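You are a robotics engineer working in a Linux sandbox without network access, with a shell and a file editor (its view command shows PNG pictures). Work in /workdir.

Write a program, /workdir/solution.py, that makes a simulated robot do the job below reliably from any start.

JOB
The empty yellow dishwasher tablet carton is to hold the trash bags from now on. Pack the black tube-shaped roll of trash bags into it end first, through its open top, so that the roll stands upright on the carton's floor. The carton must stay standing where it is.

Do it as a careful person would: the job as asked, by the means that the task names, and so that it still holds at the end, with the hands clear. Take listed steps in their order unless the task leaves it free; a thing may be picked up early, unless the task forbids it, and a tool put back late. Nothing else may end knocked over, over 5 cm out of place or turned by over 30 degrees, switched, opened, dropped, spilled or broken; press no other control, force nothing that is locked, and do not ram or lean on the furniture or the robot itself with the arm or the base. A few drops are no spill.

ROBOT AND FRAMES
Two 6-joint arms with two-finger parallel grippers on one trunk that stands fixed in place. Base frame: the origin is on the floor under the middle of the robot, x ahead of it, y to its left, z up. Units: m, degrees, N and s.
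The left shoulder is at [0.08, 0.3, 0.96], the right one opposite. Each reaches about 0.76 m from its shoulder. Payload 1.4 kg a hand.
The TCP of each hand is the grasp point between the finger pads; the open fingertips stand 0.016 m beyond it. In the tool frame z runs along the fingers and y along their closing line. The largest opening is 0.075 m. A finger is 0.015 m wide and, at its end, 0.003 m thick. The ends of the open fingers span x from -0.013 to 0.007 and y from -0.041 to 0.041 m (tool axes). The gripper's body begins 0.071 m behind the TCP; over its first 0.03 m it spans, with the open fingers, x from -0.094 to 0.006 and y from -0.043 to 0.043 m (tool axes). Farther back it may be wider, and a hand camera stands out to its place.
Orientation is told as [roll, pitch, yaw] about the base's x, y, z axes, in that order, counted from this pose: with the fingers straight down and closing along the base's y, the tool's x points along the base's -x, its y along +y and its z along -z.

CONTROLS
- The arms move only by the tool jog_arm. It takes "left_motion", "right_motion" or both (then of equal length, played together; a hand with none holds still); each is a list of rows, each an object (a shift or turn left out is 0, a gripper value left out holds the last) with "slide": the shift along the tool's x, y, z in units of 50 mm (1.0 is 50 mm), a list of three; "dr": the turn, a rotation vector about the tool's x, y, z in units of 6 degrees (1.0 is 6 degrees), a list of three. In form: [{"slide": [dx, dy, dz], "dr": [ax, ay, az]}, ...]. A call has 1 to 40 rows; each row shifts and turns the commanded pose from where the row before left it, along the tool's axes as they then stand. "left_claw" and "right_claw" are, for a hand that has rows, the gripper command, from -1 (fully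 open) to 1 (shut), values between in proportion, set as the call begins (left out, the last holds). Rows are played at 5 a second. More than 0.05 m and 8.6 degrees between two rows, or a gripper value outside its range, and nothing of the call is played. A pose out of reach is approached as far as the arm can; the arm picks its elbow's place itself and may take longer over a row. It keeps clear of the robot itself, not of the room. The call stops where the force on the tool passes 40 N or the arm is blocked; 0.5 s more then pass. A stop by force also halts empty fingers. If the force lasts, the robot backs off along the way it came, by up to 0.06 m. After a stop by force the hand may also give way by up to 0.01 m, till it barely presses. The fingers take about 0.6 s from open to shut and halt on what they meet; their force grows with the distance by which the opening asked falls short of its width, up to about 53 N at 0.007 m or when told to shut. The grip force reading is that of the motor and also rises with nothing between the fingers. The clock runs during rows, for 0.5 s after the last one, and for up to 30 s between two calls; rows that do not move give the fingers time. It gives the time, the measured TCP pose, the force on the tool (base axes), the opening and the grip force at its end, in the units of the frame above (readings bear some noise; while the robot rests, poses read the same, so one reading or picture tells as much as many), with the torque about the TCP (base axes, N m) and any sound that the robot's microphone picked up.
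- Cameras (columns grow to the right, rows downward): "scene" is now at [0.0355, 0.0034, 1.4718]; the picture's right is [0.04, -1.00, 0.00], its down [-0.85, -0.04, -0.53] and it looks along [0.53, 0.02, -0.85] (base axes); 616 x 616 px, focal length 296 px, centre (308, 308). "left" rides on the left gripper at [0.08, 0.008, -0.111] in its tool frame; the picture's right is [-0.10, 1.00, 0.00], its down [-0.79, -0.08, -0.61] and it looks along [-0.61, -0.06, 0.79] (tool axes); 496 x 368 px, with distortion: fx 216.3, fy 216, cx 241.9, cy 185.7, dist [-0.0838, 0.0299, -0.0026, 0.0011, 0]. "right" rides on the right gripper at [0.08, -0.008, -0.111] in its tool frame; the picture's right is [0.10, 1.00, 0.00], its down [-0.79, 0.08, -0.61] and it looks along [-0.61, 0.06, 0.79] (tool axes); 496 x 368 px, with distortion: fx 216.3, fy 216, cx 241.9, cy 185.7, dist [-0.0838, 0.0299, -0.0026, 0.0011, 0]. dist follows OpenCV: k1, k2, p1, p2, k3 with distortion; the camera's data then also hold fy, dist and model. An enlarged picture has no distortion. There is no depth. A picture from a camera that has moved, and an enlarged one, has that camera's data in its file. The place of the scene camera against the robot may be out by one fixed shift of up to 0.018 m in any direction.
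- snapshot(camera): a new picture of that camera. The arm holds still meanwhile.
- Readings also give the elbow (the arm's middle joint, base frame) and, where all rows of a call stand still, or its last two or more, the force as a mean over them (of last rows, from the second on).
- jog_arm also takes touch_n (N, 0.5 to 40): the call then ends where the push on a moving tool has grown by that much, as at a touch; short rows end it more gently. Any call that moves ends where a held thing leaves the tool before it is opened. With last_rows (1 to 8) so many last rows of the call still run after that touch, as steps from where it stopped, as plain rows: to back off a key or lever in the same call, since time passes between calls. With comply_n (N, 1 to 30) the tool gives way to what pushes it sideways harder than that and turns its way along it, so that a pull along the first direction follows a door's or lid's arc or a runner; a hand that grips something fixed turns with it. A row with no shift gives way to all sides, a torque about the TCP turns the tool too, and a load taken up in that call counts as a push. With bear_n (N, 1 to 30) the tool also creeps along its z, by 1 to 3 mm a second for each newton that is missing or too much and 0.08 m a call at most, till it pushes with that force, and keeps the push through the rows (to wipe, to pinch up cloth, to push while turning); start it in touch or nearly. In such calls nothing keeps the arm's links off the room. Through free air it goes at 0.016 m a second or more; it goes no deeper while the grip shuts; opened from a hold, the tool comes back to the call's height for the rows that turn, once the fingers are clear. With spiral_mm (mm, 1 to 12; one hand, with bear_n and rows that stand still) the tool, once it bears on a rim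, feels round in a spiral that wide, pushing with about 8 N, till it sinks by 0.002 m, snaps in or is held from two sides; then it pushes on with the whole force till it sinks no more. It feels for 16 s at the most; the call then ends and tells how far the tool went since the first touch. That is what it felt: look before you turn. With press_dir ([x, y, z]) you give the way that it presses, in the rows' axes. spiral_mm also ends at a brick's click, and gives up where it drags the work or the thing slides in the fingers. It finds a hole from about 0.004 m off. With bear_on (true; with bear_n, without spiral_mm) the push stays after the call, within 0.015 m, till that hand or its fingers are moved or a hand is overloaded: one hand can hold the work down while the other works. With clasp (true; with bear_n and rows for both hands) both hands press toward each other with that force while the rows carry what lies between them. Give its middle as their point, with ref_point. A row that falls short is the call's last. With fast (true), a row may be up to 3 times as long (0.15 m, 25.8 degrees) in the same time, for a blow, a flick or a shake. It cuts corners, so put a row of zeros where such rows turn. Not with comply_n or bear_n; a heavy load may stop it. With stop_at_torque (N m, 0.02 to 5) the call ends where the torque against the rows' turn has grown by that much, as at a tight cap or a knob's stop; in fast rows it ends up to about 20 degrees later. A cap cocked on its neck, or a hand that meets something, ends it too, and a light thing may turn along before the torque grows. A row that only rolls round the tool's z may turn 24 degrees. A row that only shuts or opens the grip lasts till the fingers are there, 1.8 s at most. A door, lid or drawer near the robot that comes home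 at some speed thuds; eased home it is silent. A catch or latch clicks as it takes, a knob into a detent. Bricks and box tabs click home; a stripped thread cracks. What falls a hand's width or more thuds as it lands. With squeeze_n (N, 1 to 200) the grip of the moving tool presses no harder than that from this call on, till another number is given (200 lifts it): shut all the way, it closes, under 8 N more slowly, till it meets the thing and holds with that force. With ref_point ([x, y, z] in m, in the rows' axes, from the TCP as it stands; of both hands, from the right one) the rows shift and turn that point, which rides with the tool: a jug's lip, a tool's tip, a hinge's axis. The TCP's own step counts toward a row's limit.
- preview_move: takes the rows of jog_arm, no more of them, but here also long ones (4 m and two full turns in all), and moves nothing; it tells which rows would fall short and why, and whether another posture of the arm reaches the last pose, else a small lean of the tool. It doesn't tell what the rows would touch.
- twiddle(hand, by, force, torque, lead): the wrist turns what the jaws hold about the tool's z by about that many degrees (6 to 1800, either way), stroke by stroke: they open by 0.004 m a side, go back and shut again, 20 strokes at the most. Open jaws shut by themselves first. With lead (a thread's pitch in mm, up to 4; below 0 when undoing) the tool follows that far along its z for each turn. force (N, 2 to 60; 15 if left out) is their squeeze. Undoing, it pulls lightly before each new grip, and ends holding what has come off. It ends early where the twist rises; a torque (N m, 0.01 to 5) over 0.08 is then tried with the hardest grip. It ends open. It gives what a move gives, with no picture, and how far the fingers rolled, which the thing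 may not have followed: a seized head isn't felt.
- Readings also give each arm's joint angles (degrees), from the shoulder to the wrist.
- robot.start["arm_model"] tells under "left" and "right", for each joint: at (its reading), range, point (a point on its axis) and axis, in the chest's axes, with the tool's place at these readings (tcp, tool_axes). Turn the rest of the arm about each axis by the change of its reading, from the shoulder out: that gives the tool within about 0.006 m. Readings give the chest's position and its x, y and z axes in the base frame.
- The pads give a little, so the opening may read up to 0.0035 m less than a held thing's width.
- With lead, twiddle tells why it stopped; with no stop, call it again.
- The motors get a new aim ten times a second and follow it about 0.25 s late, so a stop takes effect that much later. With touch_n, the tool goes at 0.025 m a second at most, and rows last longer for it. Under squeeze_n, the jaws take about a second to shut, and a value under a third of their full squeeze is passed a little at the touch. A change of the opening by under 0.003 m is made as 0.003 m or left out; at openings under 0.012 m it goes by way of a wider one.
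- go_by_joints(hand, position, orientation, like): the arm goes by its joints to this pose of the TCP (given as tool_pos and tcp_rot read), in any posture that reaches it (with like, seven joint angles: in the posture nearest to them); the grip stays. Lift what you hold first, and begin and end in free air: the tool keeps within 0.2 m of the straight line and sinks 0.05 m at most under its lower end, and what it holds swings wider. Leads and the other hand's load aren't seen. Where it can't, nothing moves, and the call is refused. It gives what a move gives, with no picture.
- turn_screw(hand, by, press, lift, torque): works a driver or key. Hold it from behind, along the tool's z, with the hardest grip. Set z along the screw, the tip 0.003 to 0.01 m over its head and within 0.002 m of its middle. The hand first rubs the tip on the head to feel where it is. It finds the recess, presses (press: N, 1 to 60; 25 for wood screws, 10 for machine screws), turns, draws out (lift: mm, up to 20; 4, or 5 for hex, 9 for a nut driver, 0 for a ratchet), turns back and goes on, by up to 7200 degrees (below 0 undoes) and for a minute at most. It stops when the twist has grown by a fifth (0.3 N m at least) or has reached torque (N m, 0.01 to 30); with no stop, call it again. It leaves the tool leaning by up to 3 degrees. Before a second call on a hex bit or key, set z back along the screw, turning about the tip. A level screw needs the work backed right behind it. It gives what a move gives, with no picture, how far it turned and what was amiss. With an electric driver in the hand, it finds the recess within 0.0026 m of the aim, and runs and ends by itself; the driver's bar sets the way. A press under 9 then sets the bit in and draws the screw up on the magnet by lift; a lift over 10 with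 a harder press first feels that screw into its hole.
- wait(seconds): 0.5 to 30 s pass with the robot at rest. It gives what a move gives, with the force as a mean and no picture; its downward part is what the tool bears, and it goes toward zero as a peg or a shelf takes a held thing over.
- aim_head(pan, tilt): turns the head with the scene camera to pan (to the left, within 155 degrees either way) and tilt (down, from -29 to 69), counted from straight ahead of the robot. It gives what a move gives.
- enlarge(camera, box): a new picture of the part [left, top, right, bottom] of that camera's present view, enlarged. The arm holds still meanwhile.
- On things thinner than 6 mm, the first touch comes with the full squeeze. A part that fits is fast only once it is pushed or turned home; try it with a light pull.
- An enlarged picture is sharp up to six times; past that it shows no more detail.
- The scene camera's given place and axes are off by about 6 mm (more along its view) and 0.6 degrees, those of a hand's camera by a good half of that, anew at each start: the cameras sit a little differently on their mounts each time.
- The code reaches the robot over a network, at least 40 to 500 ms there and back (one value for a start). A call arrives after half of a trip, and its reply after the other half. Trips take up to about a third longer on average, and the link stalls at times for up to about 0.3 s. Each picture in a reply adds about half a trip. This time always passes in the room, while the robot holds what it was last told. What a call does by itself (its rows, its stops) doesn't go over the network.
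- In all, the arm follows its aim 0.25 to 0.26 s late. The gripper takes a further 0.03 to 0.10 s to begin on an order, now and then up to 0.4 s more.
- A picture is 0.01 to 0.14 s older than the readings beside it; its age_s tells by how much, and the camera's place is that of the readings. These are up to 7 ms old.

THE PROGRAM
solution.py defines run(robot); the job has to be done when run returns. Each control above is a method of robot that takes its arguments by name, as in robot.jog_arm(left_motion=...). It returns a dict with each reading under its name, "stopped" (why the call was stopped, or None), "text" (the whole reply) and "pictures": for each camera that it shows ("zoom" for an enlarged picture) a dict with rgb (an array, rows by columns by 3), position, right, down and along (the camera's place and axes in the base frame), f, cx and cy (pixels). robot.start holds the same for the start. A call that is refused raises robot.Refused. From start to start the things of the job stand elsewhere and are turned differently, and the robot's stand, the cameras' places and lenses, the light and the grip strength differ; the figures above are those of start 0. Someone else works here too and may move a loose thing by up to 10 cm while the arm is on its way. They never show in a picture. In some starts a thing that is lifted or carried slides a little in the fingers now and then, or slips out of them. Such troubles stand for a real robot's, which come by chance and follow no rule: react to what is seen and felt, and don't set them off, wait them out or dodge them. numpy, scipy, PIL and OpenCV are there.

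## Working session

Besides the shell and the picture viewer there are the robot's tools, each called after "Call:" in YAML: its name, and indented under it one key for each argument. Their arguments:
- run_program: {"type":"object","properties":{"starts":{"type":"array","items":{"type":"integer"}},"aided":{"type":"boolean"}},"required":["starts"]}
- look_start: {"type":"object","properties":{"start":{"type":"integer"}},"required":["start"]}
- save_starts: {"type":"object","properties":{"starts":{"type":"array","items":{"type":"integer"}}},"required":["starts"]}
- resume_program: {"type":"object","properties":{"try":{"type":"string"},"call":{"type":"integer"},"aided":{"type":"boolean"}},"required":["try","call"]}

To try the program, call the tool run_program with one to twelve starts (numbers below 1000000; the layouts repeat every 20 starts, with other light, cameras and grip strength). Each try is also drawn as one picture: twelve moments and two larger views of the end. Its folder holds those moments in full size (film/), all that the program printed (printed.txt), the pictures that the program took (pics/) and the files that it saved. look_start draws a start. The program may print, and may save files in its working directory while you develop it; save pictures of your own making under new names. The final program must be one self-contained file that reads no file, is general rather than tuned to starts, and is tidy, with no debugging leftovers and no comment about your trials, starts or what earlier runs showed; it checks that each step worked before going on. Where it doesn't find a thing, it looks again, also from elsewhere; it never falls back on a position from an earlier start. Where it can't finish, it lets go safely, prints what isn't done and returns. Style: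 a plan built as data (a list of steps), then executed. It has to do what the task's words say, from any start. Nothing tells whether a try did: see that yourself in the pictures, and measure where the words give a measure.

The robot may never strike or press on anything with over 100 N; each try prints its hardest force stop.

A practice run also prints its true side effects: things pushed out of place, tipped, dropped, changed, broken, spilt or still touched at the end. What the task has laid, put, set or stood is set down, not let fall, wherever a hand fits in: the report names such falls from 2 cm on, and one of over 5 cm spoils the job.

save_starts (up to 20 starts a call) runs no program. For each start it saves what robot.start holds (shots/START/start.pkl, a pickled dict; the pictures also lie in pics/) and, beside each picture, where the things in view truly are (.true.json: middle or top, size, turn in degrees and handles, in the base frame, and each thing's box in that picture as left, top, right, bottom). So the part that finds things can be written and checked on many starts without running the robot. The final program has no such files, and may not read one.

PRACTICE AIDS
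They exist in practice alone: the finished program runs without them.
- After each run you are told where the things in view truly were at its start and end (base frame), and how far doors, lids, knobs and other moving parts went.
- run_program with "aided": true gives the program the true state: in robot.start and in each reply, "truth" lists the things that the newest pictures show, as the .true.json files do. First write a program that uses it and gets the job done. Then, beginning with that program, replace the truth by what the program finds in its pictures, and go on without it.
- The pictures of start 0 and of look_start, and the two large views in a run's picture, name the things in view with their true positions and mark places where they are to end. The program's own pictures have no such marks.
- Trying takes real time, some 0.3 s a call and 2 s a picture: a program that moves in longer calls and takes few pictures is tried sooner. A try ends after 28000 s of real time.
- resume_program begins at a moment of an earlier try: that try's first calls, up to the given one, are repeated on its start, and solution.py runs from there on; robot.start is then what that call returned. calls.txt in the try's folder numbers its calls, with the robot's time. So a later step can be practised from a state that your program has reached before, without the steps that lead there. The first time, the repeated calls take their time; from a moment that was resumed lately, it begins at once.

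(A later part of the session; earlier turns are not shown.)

```bash
cd /workdir; cat > dev/exp_base.py <<'EOF'
import numpy as np, pickle
from scipy.spatial.transform import Rotation as Rot
np.set_printoptions(precision=4,suppress=True,linewidth=170)
R0=np.diag([-1.,1,-1])
def rpy(r): return Rot.from_euler('xyz',r,degrees=True).as_matrix()@R0
def to_rpy(R): return Rot.from_matrix(R@R0.T).as_euler('xyz',degrees=True)
def tool(az,down,roll=0):
    return Rot.from_euler('z',az,degrees=True).as_matrix()@Rot.from_euler('y',down-90,degrees=True).as_matrix()@R0@Rot.from_euler('z',roll,degrees=True).as_matrix()
LOG=[]
TR={}
def note(tag,r):
    LOG.append((tag,{k:v for k,v in r.items()}))
    t=r.get('truth')
    if t:
        for x in (t['things'] if isinstance(t,dict) else t): TR[x['name']]=x
    return r
def show(tag):
    a=TR['roll of trash bags'];b=TR['dishwasher tablet box']
    print('   truth',tag,'roll',a['centre'],'tilt',a['tilt'],'yaw',a['yaw'],a['foot_top_z'],'| box',b['centre'],b['yaw'],b['tilt'])
class Hand:
    def __init__(s,robot,name):
        s.robot=robot;s.name=name;s.read(robot.start);s.p=s.mp.copy();s.R=s.mR.copy()
    def read(s,r):
        s.mp=np.array(r[s.name+'_tool_pos']);s.mR=rpy(r[s.name+'_tcp_rot']);s.last=r
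    def go(s,tag,*ways,step=.03,ang=6,hold=0,claw=None,**kw):
        rows=[]
        for p,R in ways:
            p=np.array(p,float);rv=Rot.from_matrix(s.R.T@R).as_rotvec()
            n=max(1,int(np.ceil(max(np.linalg.norm(p-s.p)/step,np.degrees(np.linalg.norm(rv))/ang))))
            d=(p-s.p)/n;M=Rot.from_rotvec(rv/n).as_matrix()
            for i in range(n):
                rows.append({'slide':(s.R.T@d/.05).tolist(),'dr':(np.degrees(rv/n)/6).tolist()})
                s.p=s.p+d;s.R=s.R@M
        rows+=[{'slide':[0,0,0]}]*hold
        for k in range(0,len(rows),40):
            a={s.name+'_motion':rows[k:k+40]}
            if claw is not None:a[s.name+'_claw']=claw
            r=note(tag,s.robot.jog_arm(**a,**kw));s.read(r)
        n=s.name
        print(f"{tag}: t={r['time_s']} cmd={s.p} err_mm={(s.mp-s.p)*1000} rot={np.degrees(Rot.from_matrix(s.mR@s.R.T).as_rotvec()).round(1)} F={r[n+'_force']} gap={r[n+'_finger_gap']} gf={r[n+'_grip_force']} q={r[n+'_joint angles']} stop={r['stopped']} pics={list(r.get('pictures',{}))}")
        return r
def project(c,P):
    d=np.atleast_2d(P)-c['position'];z=d@c['along']
    return np.c_[c['cx']+c['f']*(d@c['right'])/z,c['cy']+c['f']*(d@c['down'])/z]
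def zoom(robot,tag,cam,c,P,m=8):
    u=project(c,P);lo=u.min(0)-m;hi=u.max(0)+m;mid=(lo+hi)/2;h=(hi-lo).max()/2
    return note(tag,robot.enlarge(camera=cam,box=[int(mid[0]-h),int(mid[1]-h),int(mid[0]+h),int(mid[1]+h)]))
EOF
cat > dev/exp1.py <<'EOF'
def run(robot):
    try: body(robot)
    finally: pickle.dump(LOG,open('log.pkl','wb'))
def body(robot):
    note('start',robot.start);show('start')
    L=Hand(robot,'left');Rr=Hand(robot,'right')
    r=note('head',robot.aim_head(pan=0,tilt=46));print(r['text'],list(r['pictures']))
    r=note('scene',robot.snapshot(camera='scene'));print(r['text']);c=r['pictures']['scene']
    roll=np.array(TR['roll of trash bags']['centre']);box=np.array(TR['dishwasher tablet box']['centre'])
    cube=np.array([[a,b,d] for a in(-1,1) for b in(-1,1) for d in(-1,1)])
    r=zoom(robot,'zbox','scene',c,box+cube*[.07,.07,.088]);print(r['text'],{k:(v if k!='rgb' else v.shape) for k,v in r['pictures']['zoom'].items()})
    zoom(robot,'zroll','scene',c,roll+cube*[.03,.03,.095])
    L.go('still',hold=1);L.go('still',hold=1)
    az=np.degrees(np.arctan2(roll[1]-.3,roll[0]-.06));u=np.array([np.cos(np.radians(az)),np.sin(np.radians(az)),0])
    G=np.array([roll[0],roll[1],1.085]);T=tool(az,0)
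    L.go('up',([.27,.3,.92],L.R),([.27,.3,1.05],L.R))
    pre=G-.08*u
    L.go('pre',(pre+[0,0,0.0],T),hold=1)
    L.go('still',hold=2)
    r=note('left',robot.snapshot(camera='left'));show('pre')
    r=note('leftz',robot.enlarge(camera='left',box=[140,0,360,260]));print({k:(v if k!='rgb' else v.shape) for k,v in r['pictures']['zoom'].items()})
    L.go('fix',(L.p+pre-L.mp,T),hold=1)
    L.go('in',(L.p+.08*u,T),step=.02,hold=1)
    r=note('left',robot.snapshot(camera='left'))
    r=note('scene',robot.snapshot(camera='scene'));show('in')
    r=L.go('shut',hold=5,claw=1);print(r['text'])
    r=note('left',robot.snapshot(camera='left'))
    r=note('scene',robot.snapshot(camera='scene'));show('shut')
    L.go('lift',(L.p+[0,0,.21],T),hold=1)
    r=note('scene',robot.snapshot(camera='scene'));show('lift')
    az2=np.degrees(np.arctan2(box[1]-.3,box[0]-.06))
    L.go('over',([box[0],box[1],L.p[2]],tool(az2,0)),hold=2)
    r=note('scene',robot.snapshot(camera='scene'));show('over');c=r['pictures']['scene']
    zoom(robot,'zover','scene',c,box+[0,0,.11]+cube*[.06,.06,.19])
    r=note('left',robot.snapshot(camera='left'))
    Rr.go('rup',([.27,-.3,.92],Rr.R),([.27,-.33,1.08],Rr.R))
    Rr.go('rview',([box[0]-.04,box[1]-.22,1.22],tool(70,25,0)),hold=1)
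    r=note('right',robot.snapshot(camera='right'))
    Rr.go('rview2',([box[0]-.04,box[1]-.22,1.22],tool(70,15,90)),hold=1)
    r=note('right',robot.snapshot(camera='right'))
    r=note('scene',robot.snapshot(camera='scene'));show('over')
    print(TR['roll of trash bags'])
EOF
cat dev/exp_base.py dev/exp1.py > solution.py
```

```text
(no output)
```

Call:
run_program:
  starts: [2]
  aided: true

```text
start 2: the program ran to its end; ended at 38 s after 30 calls; force stops 0; side effects: bin bags is still touched; picture: runs/002_start2/film.png
truly, at the start (base frame, m): roll of trash bags middle [0.485, 0.121, 1.005], turned -49.0 degrees; tab box top [0.422, -0.085, 0.913], turned -47.0 degrees; dishwasher tablet box middle [0.422, -0.085, 0.997], turned -47.0 degrees; cutlery drawer middle [0.569, -0.147, 0.758], slid to 0.0 (shut 0.0, open 0.42); wide utensil drawer middle [0.565, 0.468, 0.756], slid to 0.0 (shut 0.0, open 0.42); mug middle [0.655, -0.34, 0.957], turned -130.0 degrees; tumbler middle [0.66, -0.135, 0.956], turned -90.0 degrees; side plate middle [0.713, 0.39, 0.92], turned -90.0 degrees; potato middle [0.685, 0.135, 0.939], turned -70.0 degrees; spoon middle [0.705, 0.247, 0.919], turned -10.0 degrees; mug middle [0.73, -0.22, 0.957], turned 140.0 degrees
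truly, at the end (base frame, m): roll of trash bags middle [0.423, -0.084, 1.19], turned -73.0 degrees; tab box top [0.422, -0.085, 0.913], turned -47.0 degrees; dishwasher tablet box middle [0.422, -0.085, 0.997], turned -47.0 degrees; mug middle [0.655, -0.34, 0.957], turned -130.0 degrees; tumbler middle [0.66, -0.135, 0.956], turned -90.0 degrees; cucumber end middle [0.675, 0.035, 0.933], turned -90.0 degrees; carrot top middle [0.7, -0.01, 0.933], turned -90.0 degrees; mug middle [0.73, -0.22, 0.957], turned 140.0 degrees
truly, parts that move: cutlery drawer slides from 0 (shut) to 420 (open) mm: 0 at the start, 0 to 0 on the way, 0 at the end; wide utensil drawer slides from 0 (shut) to 420 (open) mm: 0 at the start, 0 to 0 on the way, 0 at the end
.4 0. ] F=[-2.3, 1.6, -0.4] gap=0.0537 gf=52.1 q=[23.0, -7.3, 0.0, 133.7, -36.0, 90.3, 0.1] stop=None pics=[]
time_s: 19.2
left_tool_pos: [0.4829, 0.121, 1.079]
left_tcp_rot: [-17.4, -89.6, -5.4]
left_force: [-2.3, 1.6, -0.4]
left_mean force: [-3.23, 1.77, 0.04]
left_torque: [-0.09, -0.1, 0.03]
left_finger_gap: 0.0537
left_grip_force: 52.1
left_joint angles: [23.0, -7.3, 0.0, 133.7, -36.0, 90.3, 0.1]
left_elbow: [0.0481, 0.3051, 1.2219]
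right_tool_pos: [0.3067, -0.3024, 0.8842]
right_tcp_rot: [-0.4, -0.3, 0.0]
right_force: [1.0, -0.7, 0.6]
right_mean force: [0.05, -0.29, -0.22]
right_torque: [0.0, -0.01, -0.05]
right_finger_gap: 0.0751
right_grip_force: 0.1
right_joint angles: [-0.2, 7.9, 0.0, 118.4, 53.4, 90.4, -0.2]
right_elbow: [0.116, -0.3, 1.221]
left joints allow a turn about the tool's z of: [110.0, -110.0]
chest position: [-0.0, 0.0, 0.9601]
chest axes: [[1.0, 0.0, 0.0], [0.0, 1.0, 0.0], [0.0, 0.0, 1.0]]
head pan, tilt: [0.0, 45.9]
   truth shut roll [0.486, 0.122, 1.005] tilt 0 yaw -49.0 [0.91, 1.1] | box [0.422, -0.085, 0.997] -47.0 0
lift: t=22.5 cmd=[0.4858 0.1199 1.3071] err_mm=[  0.7276  -0.7523 -38.3   ] rot=[ 1.6  4.  -0.1] F=[-0.8, 1.5, -4.1] gap=0.0532 gf=49.0 q=[23.1, -4.6, 0.0, 83.1, 15.8, 90.2, 0.1] stop=None pics=[]
   truth lift roll [0.485, 0.122, 1.194] tilt 3 yaw -49.0 [1.097, 1.29] | box [0.422, -0.085, 0.997] -47.0 0
over: t=25.7 cmd=[ 0.422  -0.085   1.3071] err_mm=[ -0.6  -1.4 -39.3] rot=[3.2 3.  0.2] F=[-3.0, 4.4, -6.8] gap=0.0532 gf=49.1 q=[47.0, 10.0, 0.0, 67.9, 16.5, 90.4, 0.0] stop=None pics=[]
   truth over roll [0.422, -0.084, 1.19] tilt 4 yaw -73.0 [1.093, 1.286] | box [0.422, -0.085, 0.997] -47.0 0
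rup: t=29.2 cmd=[ 0.27 -0.33  1.08] err_mm=[ -1.2   8.7 -46.1] rot=[-0.1  0.  -0.1] F=[0.7, 2.2, -1.1] gap=0.0751 gf=0.0 q=[-4.6, -3.2, 0.0, 95.4, 87.5, 90.4, -4.5] stop=None pics=[]
rview: t=32.0 cmd=[ 0.382 -0.305  1.22 ] err_mm=[ -50.    -2.  -108.1] rot=[-17.9  24.1 -27.8] F=[-2.4, 2.1, -4.2] gap=0.0751 gf=0.1 q=[-15.8, -3.5, 0.0, 79.7, 87.3, 55.6, -46.7] stop=None pics=[]
rview2: t=36.6 cmd=[ 0.382 -0.305  1.22 ] err_mm=[ -48.3   -1.3 -108.8] rot=[-17.7  24.5 -27.1] F=[1.2, -1.6, 1.6] gap=0.0751 gf=0.1 q=[-30.9, -4.4, 0.0, 93.1, 80.5, 43.6, 28.3] stop=None pics=[]
   truth over roll [0.423, -0.084, 1.19] tilt 4 yaw -73.0 [1.094, 1.287] | box [0.422, -0.085, 0.997] -47.0 0
{'name': 'roll of trash bags', 'centre': [0.423, -0.084, 1.19], 'size': [0.052, 0.052, 0.19], 'yaw': -73.0, 'tilt': 4, 'foot_top_z': [1.094, 1.287]}
```

```bash
cd /workdir/runs/002_start2; ls . pics; grep -v -E "^(left_|right_|chest|head|time_s)" printed.txt | cut -c1-330 | head -40; cat calls.txt | cut -c1-120 | head -8
```

```text
.:
calls.txt
film
film.png
log.pkl
pics
printed.txt
solution.py

pics:
000_left.json
000_left.png
000_right.json
000_right.png
000_scene.json
000_scene.png
002_scene.json
002_scene.png
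003_zoom.json
003_zoom.png
004_zoom.json
004_zoom.png
012_left.json
012_left.png
013_zoom.json
013_zoom.png
016_left.json
016_left.png
017_scene.json
017_scene.png
019_left.json
019_left.png
020_scene.json
020_scene.png
022_scene.json
022_scene.png
024_scene.json
024_scene.png
025_zoom.json
025_zoom.png
026_left.json
026_left.png
030_right.json
030_right.png
032_right.json
032_right.png
033_scene.json
033_scene.png
   truth start roll [0.485, 0.121, 1.005] tilt 0 yaw -49.0 [0.91, 1.1] | box [0.422, -0.085, 0.997] -47.0 0
taken
5.31 times; it has an f, cx and cy of its own {'position': array([ 0.0512, -0.    ,  1.4906]), 'right': array([-0.0003, -1.    ,  0.    ]), 'down': array([-0.7186,  0.0002, -0.6954]), 'along': array([ 0.6954, -0.0002, -0.7186]), 'f': 1475.3, 'cx': 66.4, 'cy': 132.8, 'age_s': 0.033, 'rgb': (616, 616, 3)}
still: t=3.6 cmd=[0.3069 0.3024 0.8846] err_mm=[0.  0.2 0. ] rot=[0. 0. 0.] F=[-0.8, -0.2, -0.8] gap=0.0751 gf=0.1 q=[-0.3, 7.9, 0.0, 118.3, 53.5, 90.4, -0.3] stop=None pics=[]
still: t=4.6 cmd=[0.3069 0.3024 0.8846] err_mm=[0.  0.2 0. ] rot=[0. 0. 0.] F=[-0.3, 0.5, -0.3] gap=0.0751 gf=0.1 q=[-0.3, 7.9, 0.0, 118.3, 53.5, 90.4, -0.3] stop=None pics=[]
up: t=6.8 cmd=[0.27 0.3  1.05] err_mm=[ -1.2   0.7 -15.7] rot=[-0.  -0.  -0.2] F=[-4.1, 0.9, -4.1] gap=0.0751 gf=0.1 q=[0.1, -3.4, 0.0, 95.4, 87.6, 90.4, -0.1] stop=None pics=[]
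pre: t=11.1 cmd=[0.4113 0.1521 1.085 ] err_mm=[ -0.6724   1.1477 -11.9   ] rot=[-0.2 -0.1  0.2] F=[-0.9, 2.8, 1.2] gap=0.0751 gf=0.1 q=[22.7, -27.0, 0.0, 149.0, -32.2, 90.1, 0.1] stop=None pics=[]
still: t=12.3 cmd=[0.4113 0.1521 1.085 ] err_mm=[ -0.7724   1.1477 -12.1   ] rot=[-0.2 -0.1  0.1] F=[0.3, 1.1, 2.0] gap=0.0751 gf=0.0 q=[22.7, -27.0, 0.0, 149.0, -32.2, 90.1, 0.1] stop=None pics=[]
   truth pre roll [0.485, 0.121, 1.005] tilt 0 yaw -49.0 [0.91, 1.1] | box [0.422, -0.085, 0.997] -47.0 0
{'position': array([0.3113, 0.2029, 0.9912]), 'right': array([0.3823, 0.9192, 0.0944]), 'down': array([-0.5959,  0.1672,  0.7855]), 'along': array([ 0.7062, -0.3566,  0.6116]), 'f': 292.6, 'cx': 236.8, 'cy': 264.4, 'age_s': 0.034, 'rgb': (369, 496, 3)}
fix: t=14.5 cmd=[0.412  0.1509 1.0971] err_mm=[ -0.8449   1.7954 -21.1   ] rot=[0.1 0.6 0.1] F=[1.4, -0.1, -2.1] gap=0.0751 gf=0.1 q=[22.8, -27.2, 0.0, 147.6, -29.8, 90.1, 0.1] stop=None pics=[]
in: t=16.3 cmd=[0.4858 0.1199 1.0971] err_mm=[ -3.9724   1.6477 -18.4   ] rot=[0.1 0.6 0.1] F=[-3.4, 2.5, -0.4] gap=0.0751 gf=0.0 q=[23.0, -7.5, 0.0, 133.8, -35.7, 90.2, 0.1] stop=None pics=[]
   truth in roll [0.485, 0.121, 1.005] tilt 0 yaw -49.0 [0.91, 1.1] | box [0.422, -0.085, 0.997] -47.0 0
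shut: t=19.2 cmd=[0.4858 0.1199 1.0971] err_mm=[ -2.8724   1.1477 -18.1   ] rot=[0.  0.4 0. ] F=[-2.3, 1.6, -0.4] gap=0.0537 gf=52.1 q=[23.0, -7.3, 0.0, 133.7, -36.0, 90.3, 0.1] stop=None pics=[]
left joints allow a turn about the tool's z of: [110.0, -110.0]
   truth shut roll [0.486, 0.122, 1.005] tilt 0 yaw -49.0 [0.91, 1.1] | box [0.422, -0.085, 0.997] -47.0 0
lift: t=22.5 cmd=[0.4858 0.1199 1.3071] err_mm=[  0.7276  -0.7523 -38.3   ] rot=[ 1.6  4.  -0.1] F=[-0.8, 1.5, -4.1] gap=0.0532 gf=49.0 q=[23.1, -4.6, 0.0, 83.1, 15.8, 90.2, 0.1] stop=None pics=[]
   truth lift roll [0.485, 0.122, 1.194] tilt 3 yaw -49.0 [1.097, 1.29] | box [0.422, -0.085, 0.997] -47.0 0
over: t=25.7 cmd=[ 0.422  -0.085   1.3071] err_mm=[ -0.6  -1.4 -39.3] rot=[3.2 3.  0.2] F=[-3.0, 4.4, -6.8] gap=0.0532 gf=49.1 q=[47.0, 10.0, 0.0, 67.9, 16.5, 90.4, 0.0] stop=None pics=[]
   truth over roll [0.422, -0.084, 1.19] tilt 4 yaw -73.0 [1.093, 1.286] | box [0.422, -0.085, 0.997] -47.0 0
rup: t=29.2 cmd=[ 0.27 -0.33  1.08] err_mm=[ -1.2   8.7 -46.1] rot=[-0.1  0.  -0.1] F=[0.7, 2.2, -1.1] gap=0.0751 gf=0.0 q=[-4.6, -3.2, 0.0, 95.4, 87.5, 90.4, -4.5] stop=None pics=[]
rview: t=32.0 cmd=[ 0.382 -0.305  1.22 ] err_mm=[ -50.    -2.  -108.1] rot=[-17.9  24.1 -27.8] F=[-2.4, 2.1, -4.2] gap=0.0751 gf=0.1 q=[-15.8, -3.5, 0.0, 79.7, 87.3, 55.6, -46.7] stop=None pics=[]
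rview2: t=36.6 cmd=[ 0.382 -0.305  1.22 ] err_mm=[ -48.3   -1.3 -108.8] rot=[-17.7  24.5 -27.1] F=[1.2, -1.6, 1.6] gap=0.0751 gf=0.1 q=[-30.9, -4.4, 0.0, 93.1, 80.5, 43.6, 28.3] stop=None pics=[]
   truth over roll [0.423, -0.084, 1.19] tilt 4 yaw -73.0 [1.094, 1.287] | box [0.422, -0.085, 0.997] -47.0 0
{'name': 'roll of trash bags', 'centre': [0.423, -0.084, 1.19], 'size': [0.052, 0.052, 0.19], 'yaw': -73.0, 'tilt': 4, 'foot_top_z': [1.094, 1.287]}
1 1.3 s aim_head
2 1.5 s snapshot
3 2.0 s enlarge
4 2.4 s enlarge
5 3.6 s jog_arm
6 4.6 s jog_arm
7 6.8 s jog_arm
8 11.1 s jog_arm
```

View /workdir/runs/002_start2/film.png

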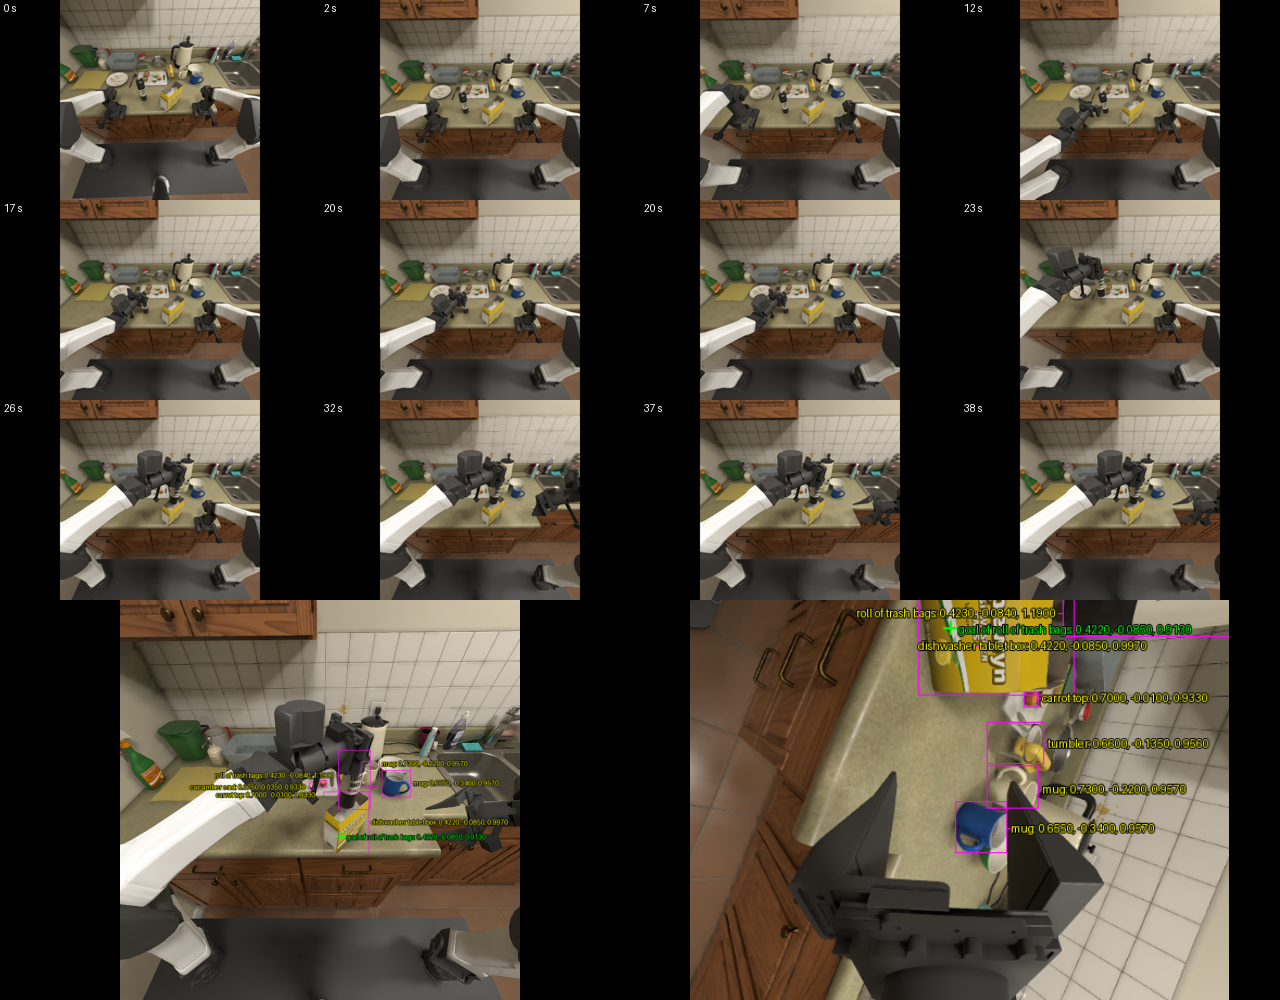

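```bash
cd /workdir/runs/002_start2/pics; cat > /workdir/dev/mont.py <<'EOF'
import sys
from PIL import Image
out,cols,size=sys.argv[1],int(sys.argv[2]),int(sys.argv[3])
ims=[Image.open(f).convert('RGB') for f in sys.argv[4:]]
ims=[im.resize((int(im.width*size/max(im.size)),int(im.height*size/max(im.size))),Image.LANCZOS) for im in ims]
rows=[ims[i:i+cols] for i in range(0,len(ims),cols)]
H=[max(im.height for im in r) for r in rows]
W=Image.new('RGB',(cols*size,sum(H)))
for j,r in enumerate(rows):
    for i,im in enumerate(r): W.paste(im,(i*size,sum(H[:j])))
W.save(out)
EOF
python3 /workdir/dev/mont.py /tmp/a.png 3 560 003_zoom.png 004_zoom.png 025_zoom.png 012_left.png 016_left.png 026_left.png
```

```text
(no output)
```

View /tmp/a.png

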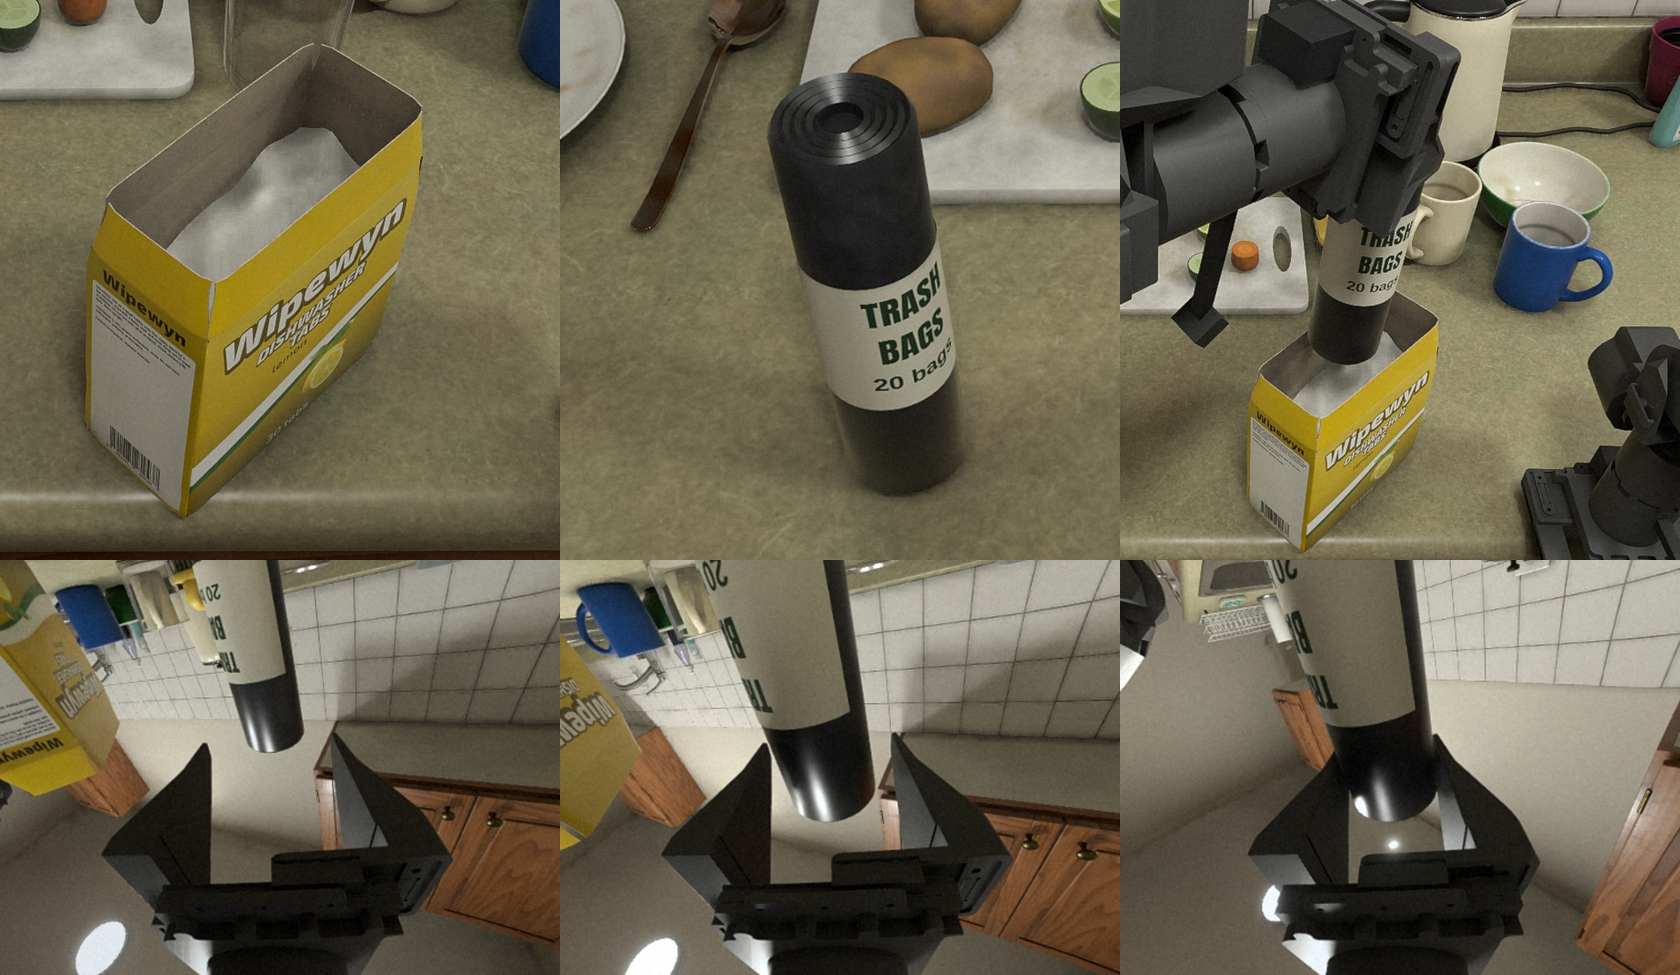

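```bash
cd /workdir; cat > dev/exp2.py <<'EOF'
def run(robot):
    try: body(robot)
    finally: pickle.dump(LOG,open('log.pkl','wb'))
def body(robot):
    note('start',robot.start);show('start')
    L=Hand(robot,'left');Rr=Hand(robot,'right')
    roll=np.array(TR['roll of trash bags']['centre']);box=np.array(TR['dishwasher tablet box']['centre'])
    az=np.degrees(np.arctan2(roll[1]-.3,roll[0]-.06));u=np.array([np.cos(np.radians(az)),np.sin(np.radians(az)),0])
    G=np.array([roll[0],roll[1],1.085]);T=tool(az,0)
    L.go('up',([.27,.3,.92],L.R),([.27,.3,1.05],L.R))
    pre=G-.08*u
    L.go('pre',(pre+[0,0,0.0],T),hold=1)
    for k in range(4): L.go('z+5',(L.p+[0,0,.005],T),hold=1)
    for k in range(4): L.go('z-5',(L.p+[0,0,-.005],T),hold=1)
    v=np.array([-u[1],u[0],0])
    for k in range(3): L.go('v+3',(L.p+.003*v,T),hold=1)
    for k in range(3): L.go('v-3',(L.p-.003*v,T),hold=1)
    for k in range(2): L.go('u+3',(L.p+.003*u,T),hold=1)
    for k in range(2): L.go('u-3',(L.p-.003*u,T),hold=1)
    r=note('gbj',robot.go_by_joints(hand='left',position=list(pre),orientation=list(to_rpy(T))));L.read(r);L.p=pre.copy();print('gbj',L.mp-pre)
    L.go('still',hold=1)
    for k in range(2): L.go('fix',(L.p+pre-L.mp,T),hold=1)
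    L.go('in',(L.p+.08*u,T),step=.02,hold=1)
    r=L.go('shut',hold=5,claw=1)
    L.go('lift',(L.p+[0,0,.22],T),hold=1)
    az2=np.degrees(np.arctan2(box[1]-.3,box[0]-.06))
    L.go('over',([box[0],box[1],L.p[2]],tool(az2,-4)),hold=2)
    r=note('scene',robot.snapshot(camera='scene'));show('over')
    for k in range(9):
        L.go('down',(L.p+[0,0,-.025],L.R),step=.01,touch_n=12)
        r=note('scene',robot.snapshot(camera='scene'));show('down')
        if L.last['stopped']: print(L.last['text'][:200]);break
    r=L.go('open',hold=4,claw=-1)
    r=note('scene',robot.snapshot(camera='scene'));show('open')
    u=L.R[:,2]
    L.go('out',(L.p+[0,0,.03],L.R),(L.p+[0,0,.06]-.08*u,L.R))
    r=note('scene',robot.snapshot(camera='scene'));show('out')
EOF
cat dev/exp_base.py dev/exp2.py > solution.py
```

```text
(no output)
```

Call:
run_program:
  starts: [2]
  aided: true

```text
start 2: the program ran to its end; ended at 49 s after 35 calls; force stops 0; side effects: none; picture: runs/003_start2/film.png
truly, at the start (base frame, m): roll of trash bags middle [0.485, 0.121, 1.005], turned -49.0 degrees; tab box top [0.422, -0.085, 0.913], turned -47.0 degrees; dishwasher tablet box middle [0.422, -0.085, 0.997], turned -47.0 degrees; cutlery drawer middle [0.569, -0.147, 0.758], slid to 0.0 (shut 0.0, open 0.42); wide utensil drawer middle [0.565, 0.468, 0.756], slid to 0.0 (shut 0.0, open 0.42); mug middle [0.655, -0.34, 0.957], turned -130.0 degrees; tumbler middle [0.66, -0.135, 0.956], turned -90.0 degrees; side plate middle [0.713, 0.39, 0.92], turned -90.0 degrees; potato middle [0.685, 0.135, 0.939], turned -70.0 degrees; spoon middle [0.705, 0.247, 0.919], turned -10.0 degrees; mug middle [0.73, -0.22, 0.957], turned 140.0 degrees
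truly, at the end (base frame, m): roll of trash bags middle [0.413, -0.074, 1.008], turned -72.0 degrees; tab box top [0.422, -0.085, 0.913], turned -47.0 degrees; dishwasher tablet box middle [0.422, -0.085, 0.997], turned -47.0 degrees; cutlery drawer middle [0.569, -0.147, 0.758], slid to 0.0 (shut 0.0, open 0.42); mug middle [0.655, -0.34, 0.957], turned -130.0 degrees; tumbler middle [0.66, -0.135, 0.956], turned -90.0 degrees; mug middle [0.73, -0.22, 0.957], turned 140.0 degrees
truly, parts that move: cutlery drawer slides from 0 (shut) to 420 (open) mm: 0 at the start, 0 to 0 on the way, 0 at the end; wide utensil drawer slides from 0 (shut) to 420 (open) mm: 0 at the start, 0 to 0 on the way, 0 at the end
0.4113 0.1521 1.0902] err_mm=[ 0.0551 -0.4046 -5.    ] rot=[-0.2  0.2 -0.3] F=[1.1, 0.1, -1.7] gap=0.0751 gf=0.1 q=[22.7, -27.7, 0.0, 146.2, -28.3, 89.6, 0.3] stop=None pics=[]
fix: t=32.6 cmd=[0.4112 0.1525 1.09  ] err_mm=[ 0.4827 -0.2569 -5.    ] rot=[-0.2  0.3 -0.2] F=[0.9, 0.1, -2.8] gap=0.0751 gf=0.0 q=[22.5, -27.7, 0.0, 146.1, -28.2, 89.5, 0.3] stop=None pics=[]
in: t=34.4 cmd=[0.4849 0.1214 1.09  ] err_mm=[-3.2449  0.1954 -4.1   ] rot=[-0.1  0.6 -0.2] F=[-2.8, 1.7, -0.3] gap=0.0751 gf=0.0 q=[22.8, -8.3, 0.0, 132.7, -33.9, 89.8, 0.3] stop=None pics=[]
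shut: t=36.5 cmd=[0.4849 0.1214 1.09  ] err_mm=[-2.4449  0.4954 -2.7   ] rot=[-0.1  0.5 -0.3] F=[-2.8, 1.1, 0.8] gap=0.0529 gf=51.8 q=[22.7, -8.2, 0.0, 132.4, -33.9, 89.7, 0.3] stop=None pics=[]
lift: t=39.1 cmd=[0.4849 0.1214 1.31  ] err_mm=[  0.9551  -0.0046 -24.1   ] rot=[ 1.3  4.  -0.4] F=[-5.1, 2.2, -10.0] gap=0.0529 gf=51.6 q=[22.5, -3.1, 0.0, 77.6, 19.8, 89.3, 0.3] stop=None pics=[]
over: t=41.9 cmd=[ 0.422 -0.085  1.31 ] err_mm=[  1.3  -0.2 -31. ] rot=[3.9 4.1 0.3] F=[-1.6, 2.9, -4.7] gap=0.0529 gf=52.0 q=[46.7, 9.4, 0.0, 68.6, 13.6, 90.2, 0.3] stop=None pics=[]
   truth over roll [0.425, -0.086, 1.192] tilt 2 yaw -72.0 [1.096, 1.288] | box [0.422, -0.085, 0.997] -47.0 0
down: t=44.0 cmd=[ 0.422 -0.085  1.285] err_mm=[  4.5  -2.7 -48.2] rot=[7.9 7.8 0.4] F=[1.6, -1.4, -0.9] gap=0.0529 gf=52.4 q=[46.7, 9.8, 0.0, 73.1, 14.2, 90.2, 0.3] stop=stopped in row 3 (left hand): the force on the tool changed by as much as was asked; the commanded pose now lies on the row's line, as far along as the tool got pics=[]
   truth down roll [0.422, -0.084, 1.151] tilt 7 yaw -72.0 [1.052, 1.25] | box [0.422, -0.085, 0.997] -47.0 0
time_s: 44.0
left_tool_pos: [0.4265, -0.0877, 1.2368]
left_tcp_rot: [-1.8, -82.9, -44.6]
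left_force: [1.6, -1.4, -0.9]
left_torque: [0.1, 0.1, 0.05]
left_finger_gap: 0.0529
left_grip_force: 52.4
left_
open: t=46.3 cmd=[ 0.422 -0.085  1.285] err_mm=[  5.9  -5.7 -33.8] rot=[5.6 5.7 0.2] F=[-1.2, 0.6, -1.6] gap=0.0751 gf=0.0 q=[46.8, 9.8, 0.0, 72.6, 11.6, 90.2, 0.3] stop=None pics=[]
   truth open roll [0.413, -0.074, 1.008] tilt 0 yaw -72.0 [0.913, 1.103] | box [0.422, -0.085, 0.997] -47.0 0
out: t=48.5 cmd=[ 0.3673 -0.0269  1.3394] err_mm=[ 10.5673  -9.2407 -10.2195] rot=[3.7 3.9 0.2] F=[2.8, -3.1, 5.3] gap=0.0751 gf=0.0 q=[46.5, 1.0, 0.0, 64.8, 25.6, 89.9, 0.2] stop=None pics=[]
   truth out roll [0.413, -0.074, 1.008] tilt 0 yaw -72.0 [0.913, 1.103] | box [0.422, -0.085, 0.997] -47.0 0
```

```bash
cd /workdir/runs/003_start2; cut -c1-200 printed.txt | sed 's/stop=None.*//; s/gap=0.075.*//' | head -42
```

```text
   truth start roll [0.485, 0.121, 1.005] tilt 0 yaw -49.0 [0.91, 1.1] | box [0.422, -0.085, 0.997] -47.0 0
up: t=2.1 cmd=[0.27 0.3  1.05] err_mm=[ -0.7   1.  -15.8] rot=[-0.  -0.1 -0.2] F=[-2.5, 0.5, -2.5] 
pre: t=6.2 cmd=[0.4113 0.1521 1.085 ] err_mm=[  0.1276   0.7477 -11.4   ] rot=[-0.5 -0.3  0.1] F=[-0.2, 0.6, 2.7] 
z+5: t=7.5 cmd=[0.4113 0.1521 1.09  ] err_mm=[ -0.3724   0.7477 -18.8   ] rot=[-0.3  0.3  0. ] F=[-1.6, 0.8, -3.4] 
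z+5: t=8.7 cmd=[0.4113 0.1521 1.095 ] err_mm=[ -0.3724   0.4477 -19.7   ] rot=[-0.2  0.3  0. ] F=[0.8, 0.3, -3.4] 
z+5: t=9.9 cmd=[0.4113 0.1521 1.1   ] err_mm=[  0.1276   0.7477 -20.2   ] rot=[-0.2  0.4  0.1] F=[-0.7, -0.1, -4.7] 
z+5: t=11.1 cmd=[0.4113 0.1521 1.105 ] err_mm=[ -0.6724   0.3477 -18.9   ] rot=[-0.2  0.2  0. ] F=[-0.9, 0.9, -2.1] 
z-5: t=12.3 cmd=[0.4113 0.1521 1.1   ] err_mm=[ -0.1724   0.4477 -12.1   ] rot=[-0.5 -0.2  0. ] F=[0.3, 0.0, 1.9] 
z-5: t=13.6 cmd=[0.4113 0.1521 1.095 ] err_mm=[ -0.2724   0.5477 -12.1   ] rot=[-0.4 -0.1  0. ] F=[-0.2, -0.6, 2.5] 
z-5: t=14.8 cmd=[0.4113 0.1521 1.09  ] err_mm=[ -0.0724   0.5477 -11.7   ] rot=[-0.4 -0.1  0. ] F=[-0.3, 1.1, 1.5] 
z-5: t=16.0 cmd=[0.4113 0.1521 1.085 ] err_mm=[ -0.1724   0.4477 -12.    ] rot=[-0.4 -0.1  0. ] F=[-0.6, -1.0, 1.5] 
v+3: t=17.2 cmd=[0.4124 0.1548 1.085 ] err_mm=[ -0.9369  -1.3171 -12.6   ] rot=[-0.4 -0.1  0. ] F=[-0.8, -1.3, 1.3] 
v+3: t=18.5 cmd=[0.4136 0.1576 1.085 ] err_mm=[ -0.7014  -0.7819 -12.6   ] rot=[-0.4 -0.1  0. ] F=[-0.4, -1.4, 1.6] 
v+3: t=19.7 cmd=[0.4148 0.1603 1.085 ] err_mm=[ -0.8658  -0.3467 -13.    ] rot=[-0.3 -0.1  0. ] F=[-0.4, -1.2, 1.9] 
v-3: t=20.9 cmd=[0.4136 0.1576 1.085 ] err_mm=[ -0.3014   0.7181 -13.    ] rot=[-0.3 -0.  -0.1] F=[1.0, 0.9, 1.2] 
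v-3: t=22.1 cmd=[0.4124 0.1548 1.085 ] err_mm=[ -0.6369  -0.1171 -13.2   ] rot=[-0.4 -0.  -0.2] F=[-0.5, 0.8, 1.4] 
v-3: t=23.3 cmd=[0.4113 0.1521 1.085 ] err_mm=[ -0.5724   0.0477 -13.2   ] rot=[-0.4 -0.  -0.3] F=[1.6, 1.2, 2.8] 
u+3: t=24.5 cmd=[0.414  0.1509 1.085 ] err_mm=[ -1.9372   0.4121 -15.7   ] rot=[-0.2  0.2 -0.3] F=[-2.7, 2.1, 0.1] 
u+3: t=25.8 cmd=[0.4168 0.1497 1.085 ] err_mm=[ -2.602    0.7766 -19.8   ] rot=[-0.   0.7 -0.2] F=[-3.0, 1.1, -0.2] 
u-3: t=27.0 cmd=[0.414  0.1509 1.085 ] err_mm=[ -0.1372  -0.1879 -18.8   ] rot=[-0.1  0.6 -0.3] F=[1.9, 0.1, 0.2] 
u-3: t=28.1 cmd=[0.4113 0.1521 1.085 ] err_mm=[  0.9276  -0.9523 -13.5   ] rot=[-0.5 -0.2 -0.3] F=[2.7, 0.0, 0.3] 
solution.py:49: UserWarning: Gimbal lock detected. Setting third angle to zero since it is not possible to uniquely determine all angles.
  try: body(robot)
gbj [-0.0001  0.     -0.0053]
still: t=30.2 cmd=[0.4113 0.1521 1.085 ] err_mm=[-0.0724 -0.0523 -5.2   ] rot=[-0.2  0.4 -0.3] F=[0.3, 0.1, -2.3] 
fix: t=31.5 cmd=[0.4113 0.1521 1.0902] err_mm=[ 0.0551 -0.4046 -5.    ] rot=[-0.2  0.2 -0.3] F=[1.1, 0.1, -1.7] 
fix: t=32.6 cmd=[0.4112 0.1525 1.09  ] err_mm=[ 0.4827 -0.2569 -5.    ] rot=[-0.2  0.3 -0.2] F=[0.9, 0.1, -2.8] 
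in: t=34.4 cmd=[0.4849 0.1214 1.09  ] err_mm=[-3.2449  0.1954 -4.1   ] rot=[-0.1  0.6 -0.2] F=[-2.8, 1.7, -0.3] 
shut: t=36.5 cmd=[0.4849 0.1214 1.09  ] err_mm=[-2.4449  0.4954 -2.7   ] rot=[-0.1  0.5 -0.3] F=[-2.8, 1.1, 0.8] gap=0.0529 gf=51.8 q=[22.7, -8.2, 0.0, 132.4, -33.9, 89.7, 0.3] 
lift: t=39.1 cmd=[0.4849 0.1214 1.31  ] err_mm=[  0.9551  -0.0046 -24.1   ] rot=[ 1.3  4.  -0.4] F=[-5.1, 2.2, -10.0] gap=0.0529 gf=51.6 q=[22.5, -3.1, 0.0, 77.6, 19.8, 89.3, 0.3] 
over: t=41.9 cmd=[ 0.422 -0.085  1.31 ] err_mm=[  1.3  -0.2 -31. ] rot=[3.9 4.1 0.3] F=[-1.6, 2.9, -4.7] gap=0.0529 gf=52.0 q=[46.7, 9.4, 0.0, 68.6, 13.6, 90.2, 0.3] 
   truth over roll [0.425, -0.086, 1.192] tilt 2 yaw -72.0 [1.096, 1.288] | box [0.422, -0.085, 0.997] -47.0 0
down: t=44.0 cmd=[ 0.422 -0.085  1.285] err_mm=[  4.5  -2.7 -48.2] rot=[7.9 7.8 0.4] F=[1.6, -1.4, -0.9] gap=0.0529 gf=52.4 q=[46.7, 9.8, 0.0, 73.1, 14.2, 90.2, 0.3] stop=stopped in row 3 (left hand):
   truth down roll [0.422, -0.084, 1.151] tilt 7 yaw -72.0 [1.052, 1.25] | box [0.422, -0.085, 0.997] -47.0 0
time_s: 44.0
left_tool_pos: [0.4265, -0.0877, 1.2368]
left_tcp_rot: [-1.8, -82.9, -44.6]
left_force: [1.6, -1.4, -0.9]
left_torque: [0.1, 0.1, 0.05]
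left_finger_gap: 0.0529
left_grip_force: 52.4
left_
```

```bash
cd /workdir; cat > dev/exp3.py <<'EOF'
def run(robot):
    try: body(robot)
    finally: pickle.dump(LOG,open('log.pkl','wb'))
cube=np.array([[a,b,d] for a in(-1,1) for b in(-1,1) for d in(-1,1)])
def servo(L,p,R):
    dp=L.mR.T@(L.p-L.mp);dR=L.mR.T@L.R
    return (np.array(p)+R@dp,R@dR)
def dirv(az): return np.array([np.cos(np.radians(az)),np.sin(np.radians(az)),0])
def tr(): return np.array(TR['roll of trash bags']['centre']),np.array(TR['dishwasher tablet box']['centre']),TR['dishwasher tablet box']['yaw']
def clearance(roll,az,box,yaw):
    u=dirv(az);v=dirv(az+90)
    P=np.array([roll+a*u+b*v for a in np.arange(-.25,.02,.01) for b in np.array([-1,0,1])*np.interp(a,[-.06,.016],[.065,.042])])-box
    q=np.abs(np.c_[P@dirv(yaw),P@dirv(yaw+90)])-[.075,.036]
    return (np.linalg.norm(np.maximum(q,0),axis=1)+np.minimum(q.max(1),0)).min()
def look(robot,tag,held=False):
    r=note(tag+'_scene',robot.snapshot(camera='scene'));c=r['pictures']['scene'];show(tag)
    return c
def body(robot):
    note('start',robot.start);show('start')
    L=Hand(robot,'left')
    note('head',robot.aim_head(pan=3,tilt=46))
    c=look(robot,'first');roll,box,yaw=tr()
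    zoom(robot,'zbox','scene',c,box+cube*[.07,.07,.088]);zoom(robot,'zroll','scene',c,roll+cube*[.03,.03,.095])
    az0=np.degrees(np.arctan2(L.p[1]-.3,L.p[0]-.06))
    S=np.array([.06,.3,0])
    if L.p[2]<1: L.go('up',(L.p-.015*dirv(az0)+[0,0,.02],L.R),(L.p-.015*dirv(az0)+[0,0,.12],L.R))
    rad=np.degrees(np.arctan2(roll[1]-.3,roll[0]-.06))
    L.go('ready',(S+.27*dirv(rad)+[0,0,1.12],tool(rad,0)),hold=1)
    for k in range(4):
        c=look(robot,'ready');roll,box,yaw=tr()
        rad=np.degrees(np.arctan2(roll[1]-.3,roll[0]-.06))
        az=max(rad+np.arange(-40,41,5),key=lambda a:min(clearance(roll,a,box,yaw),.03)-abs(a-rad)*1e-4)
        print('az',az,rad,clearance(roll,az,box,yaw))
        u=dirv(az);T=tool(az,0);G=np.array([roll[0],roll[1],1.082])
        L.go('pre',servo(L,G-.085*u,T),hold=1)
        c=look(robot,'pre');note('pre_left',robot.snapshot(camera='left'))
        if np.linalg.norm(tr()[0]-roll)>.005: print('MOVED');continue
        L.go('in',servo(L,G,T),step=.015,hold=1)
        c=look(robot,'in');note('in_left',robot.snapshot(camera='left'))
        if np.linalg.norm(tr()[0]-roll)>.005: print('MOVED');L.go('back',servo(L,G-.12*u,T));continue
        break
    L.go('shut',hold=5,claw=1);note('shut_left',robot.snapshot(camera='left'));look(robot,'shut')
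    zg=L.mp[2]
    L.go('lift',(L.p+[0,0,.03],tool(az,-4)),(L.p+[0,0,.235],tool(az,-4)),step=.02,hold=1)
    look(robot,'lift');note('lift_left',robot.snapshot(camera='left'));roll,box,yaw=tr()
    if L.last['left_finger_gap']<.04: print('LOST');robot.wait(seconds=3);look(robot,'lost');return
    az2=np.degrees(np.arctan2(box[1]-.3,box[0]-.06));T=tool(az2,0)
    goal=box-.015*dirv(yaw)*(dirv(yaw)@dirv(az2))
    L.go('over',servo(L,[goal[0],goal[1],zg+.205],T),step=.02,hold=2)
    if L.last['left_finger_gap']<.04: print('LOST');robot.wait(seconds=3);look(robot,'lost');return
    note('over_left',robot.snapshot(camera='left'))
    for k,h in enumerate((1.192,1.185,1.16,1.11,1.06,1.03,1.018,1.012,1.006,1.0)):
        c=look(robot,f'd{k}');roll,box,yaw=tr()
        goal=box-.015*dirv(yaw)*(dirv(yaw)@dirv(az2))
        d=roll-goal;print('      along',round(1000*d@dirv(yaw)),'across',round(1000*d@dirv(yaw+90)),'tcp-roll',(L.mp-roll)*1000)
        if k in(0,1,2,3,4): zoom(robot,f'zheld{k}','scene',c,roll-[0,0,.02]+cube*[.03,.03,.085])
        if k in(0,3): zoom(robot,f'zbox{k}','scene',c,box+cube*[.07,.07,.088])
        L.go('down',servo(L,L.mp+np.array([goal[0],goal[1],h])-roll,T) if k<7 else (L.p-[0,0,.006],L.R),step=.01)
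        if L.last['left_finger_gap']<.04: print('LOST');robot.wait(seconds=3);look(robot,'lost');return
    look(robot,'landed');note('landed_left',robot.snapshot(camera='left'))
    r=L.go('open',hold=4,claw=-1);look(robot,'open')
    u=L.R[:,2]
    L.go('out',(L.p+[0,0,.03],L.R),(L.p+[0,0,.04]-.12*u,L.R))
    c=look(robot,'out');zoom(robot,'zend','scene',c,box+[0,0,.01]+cube*[.07,.07,.098])
EOF
sed -i "s/^        print(f\"{tag}: t=.*$/        e=s.mR.T@(s.mp-s.p)*1000;print(f\"{tag}: t={r['time_s']} at={s.mp} up,side,fwd={(e*[-1,1,1]).round(1)} rot={np.degrees(Rot.from_matrix(s.R.T@s.mR).as_rotvec()).round(1)} Fz={r[n+'_force'][2]} gap={r[n+'_finger_gap']} gf={r[n+'_grip_force']} stop={r['stopped']}\")/" dev/exp_base.py
cat dev/exp_base.py dev/exp3.py > solution.py
```

```text
(no output)
```

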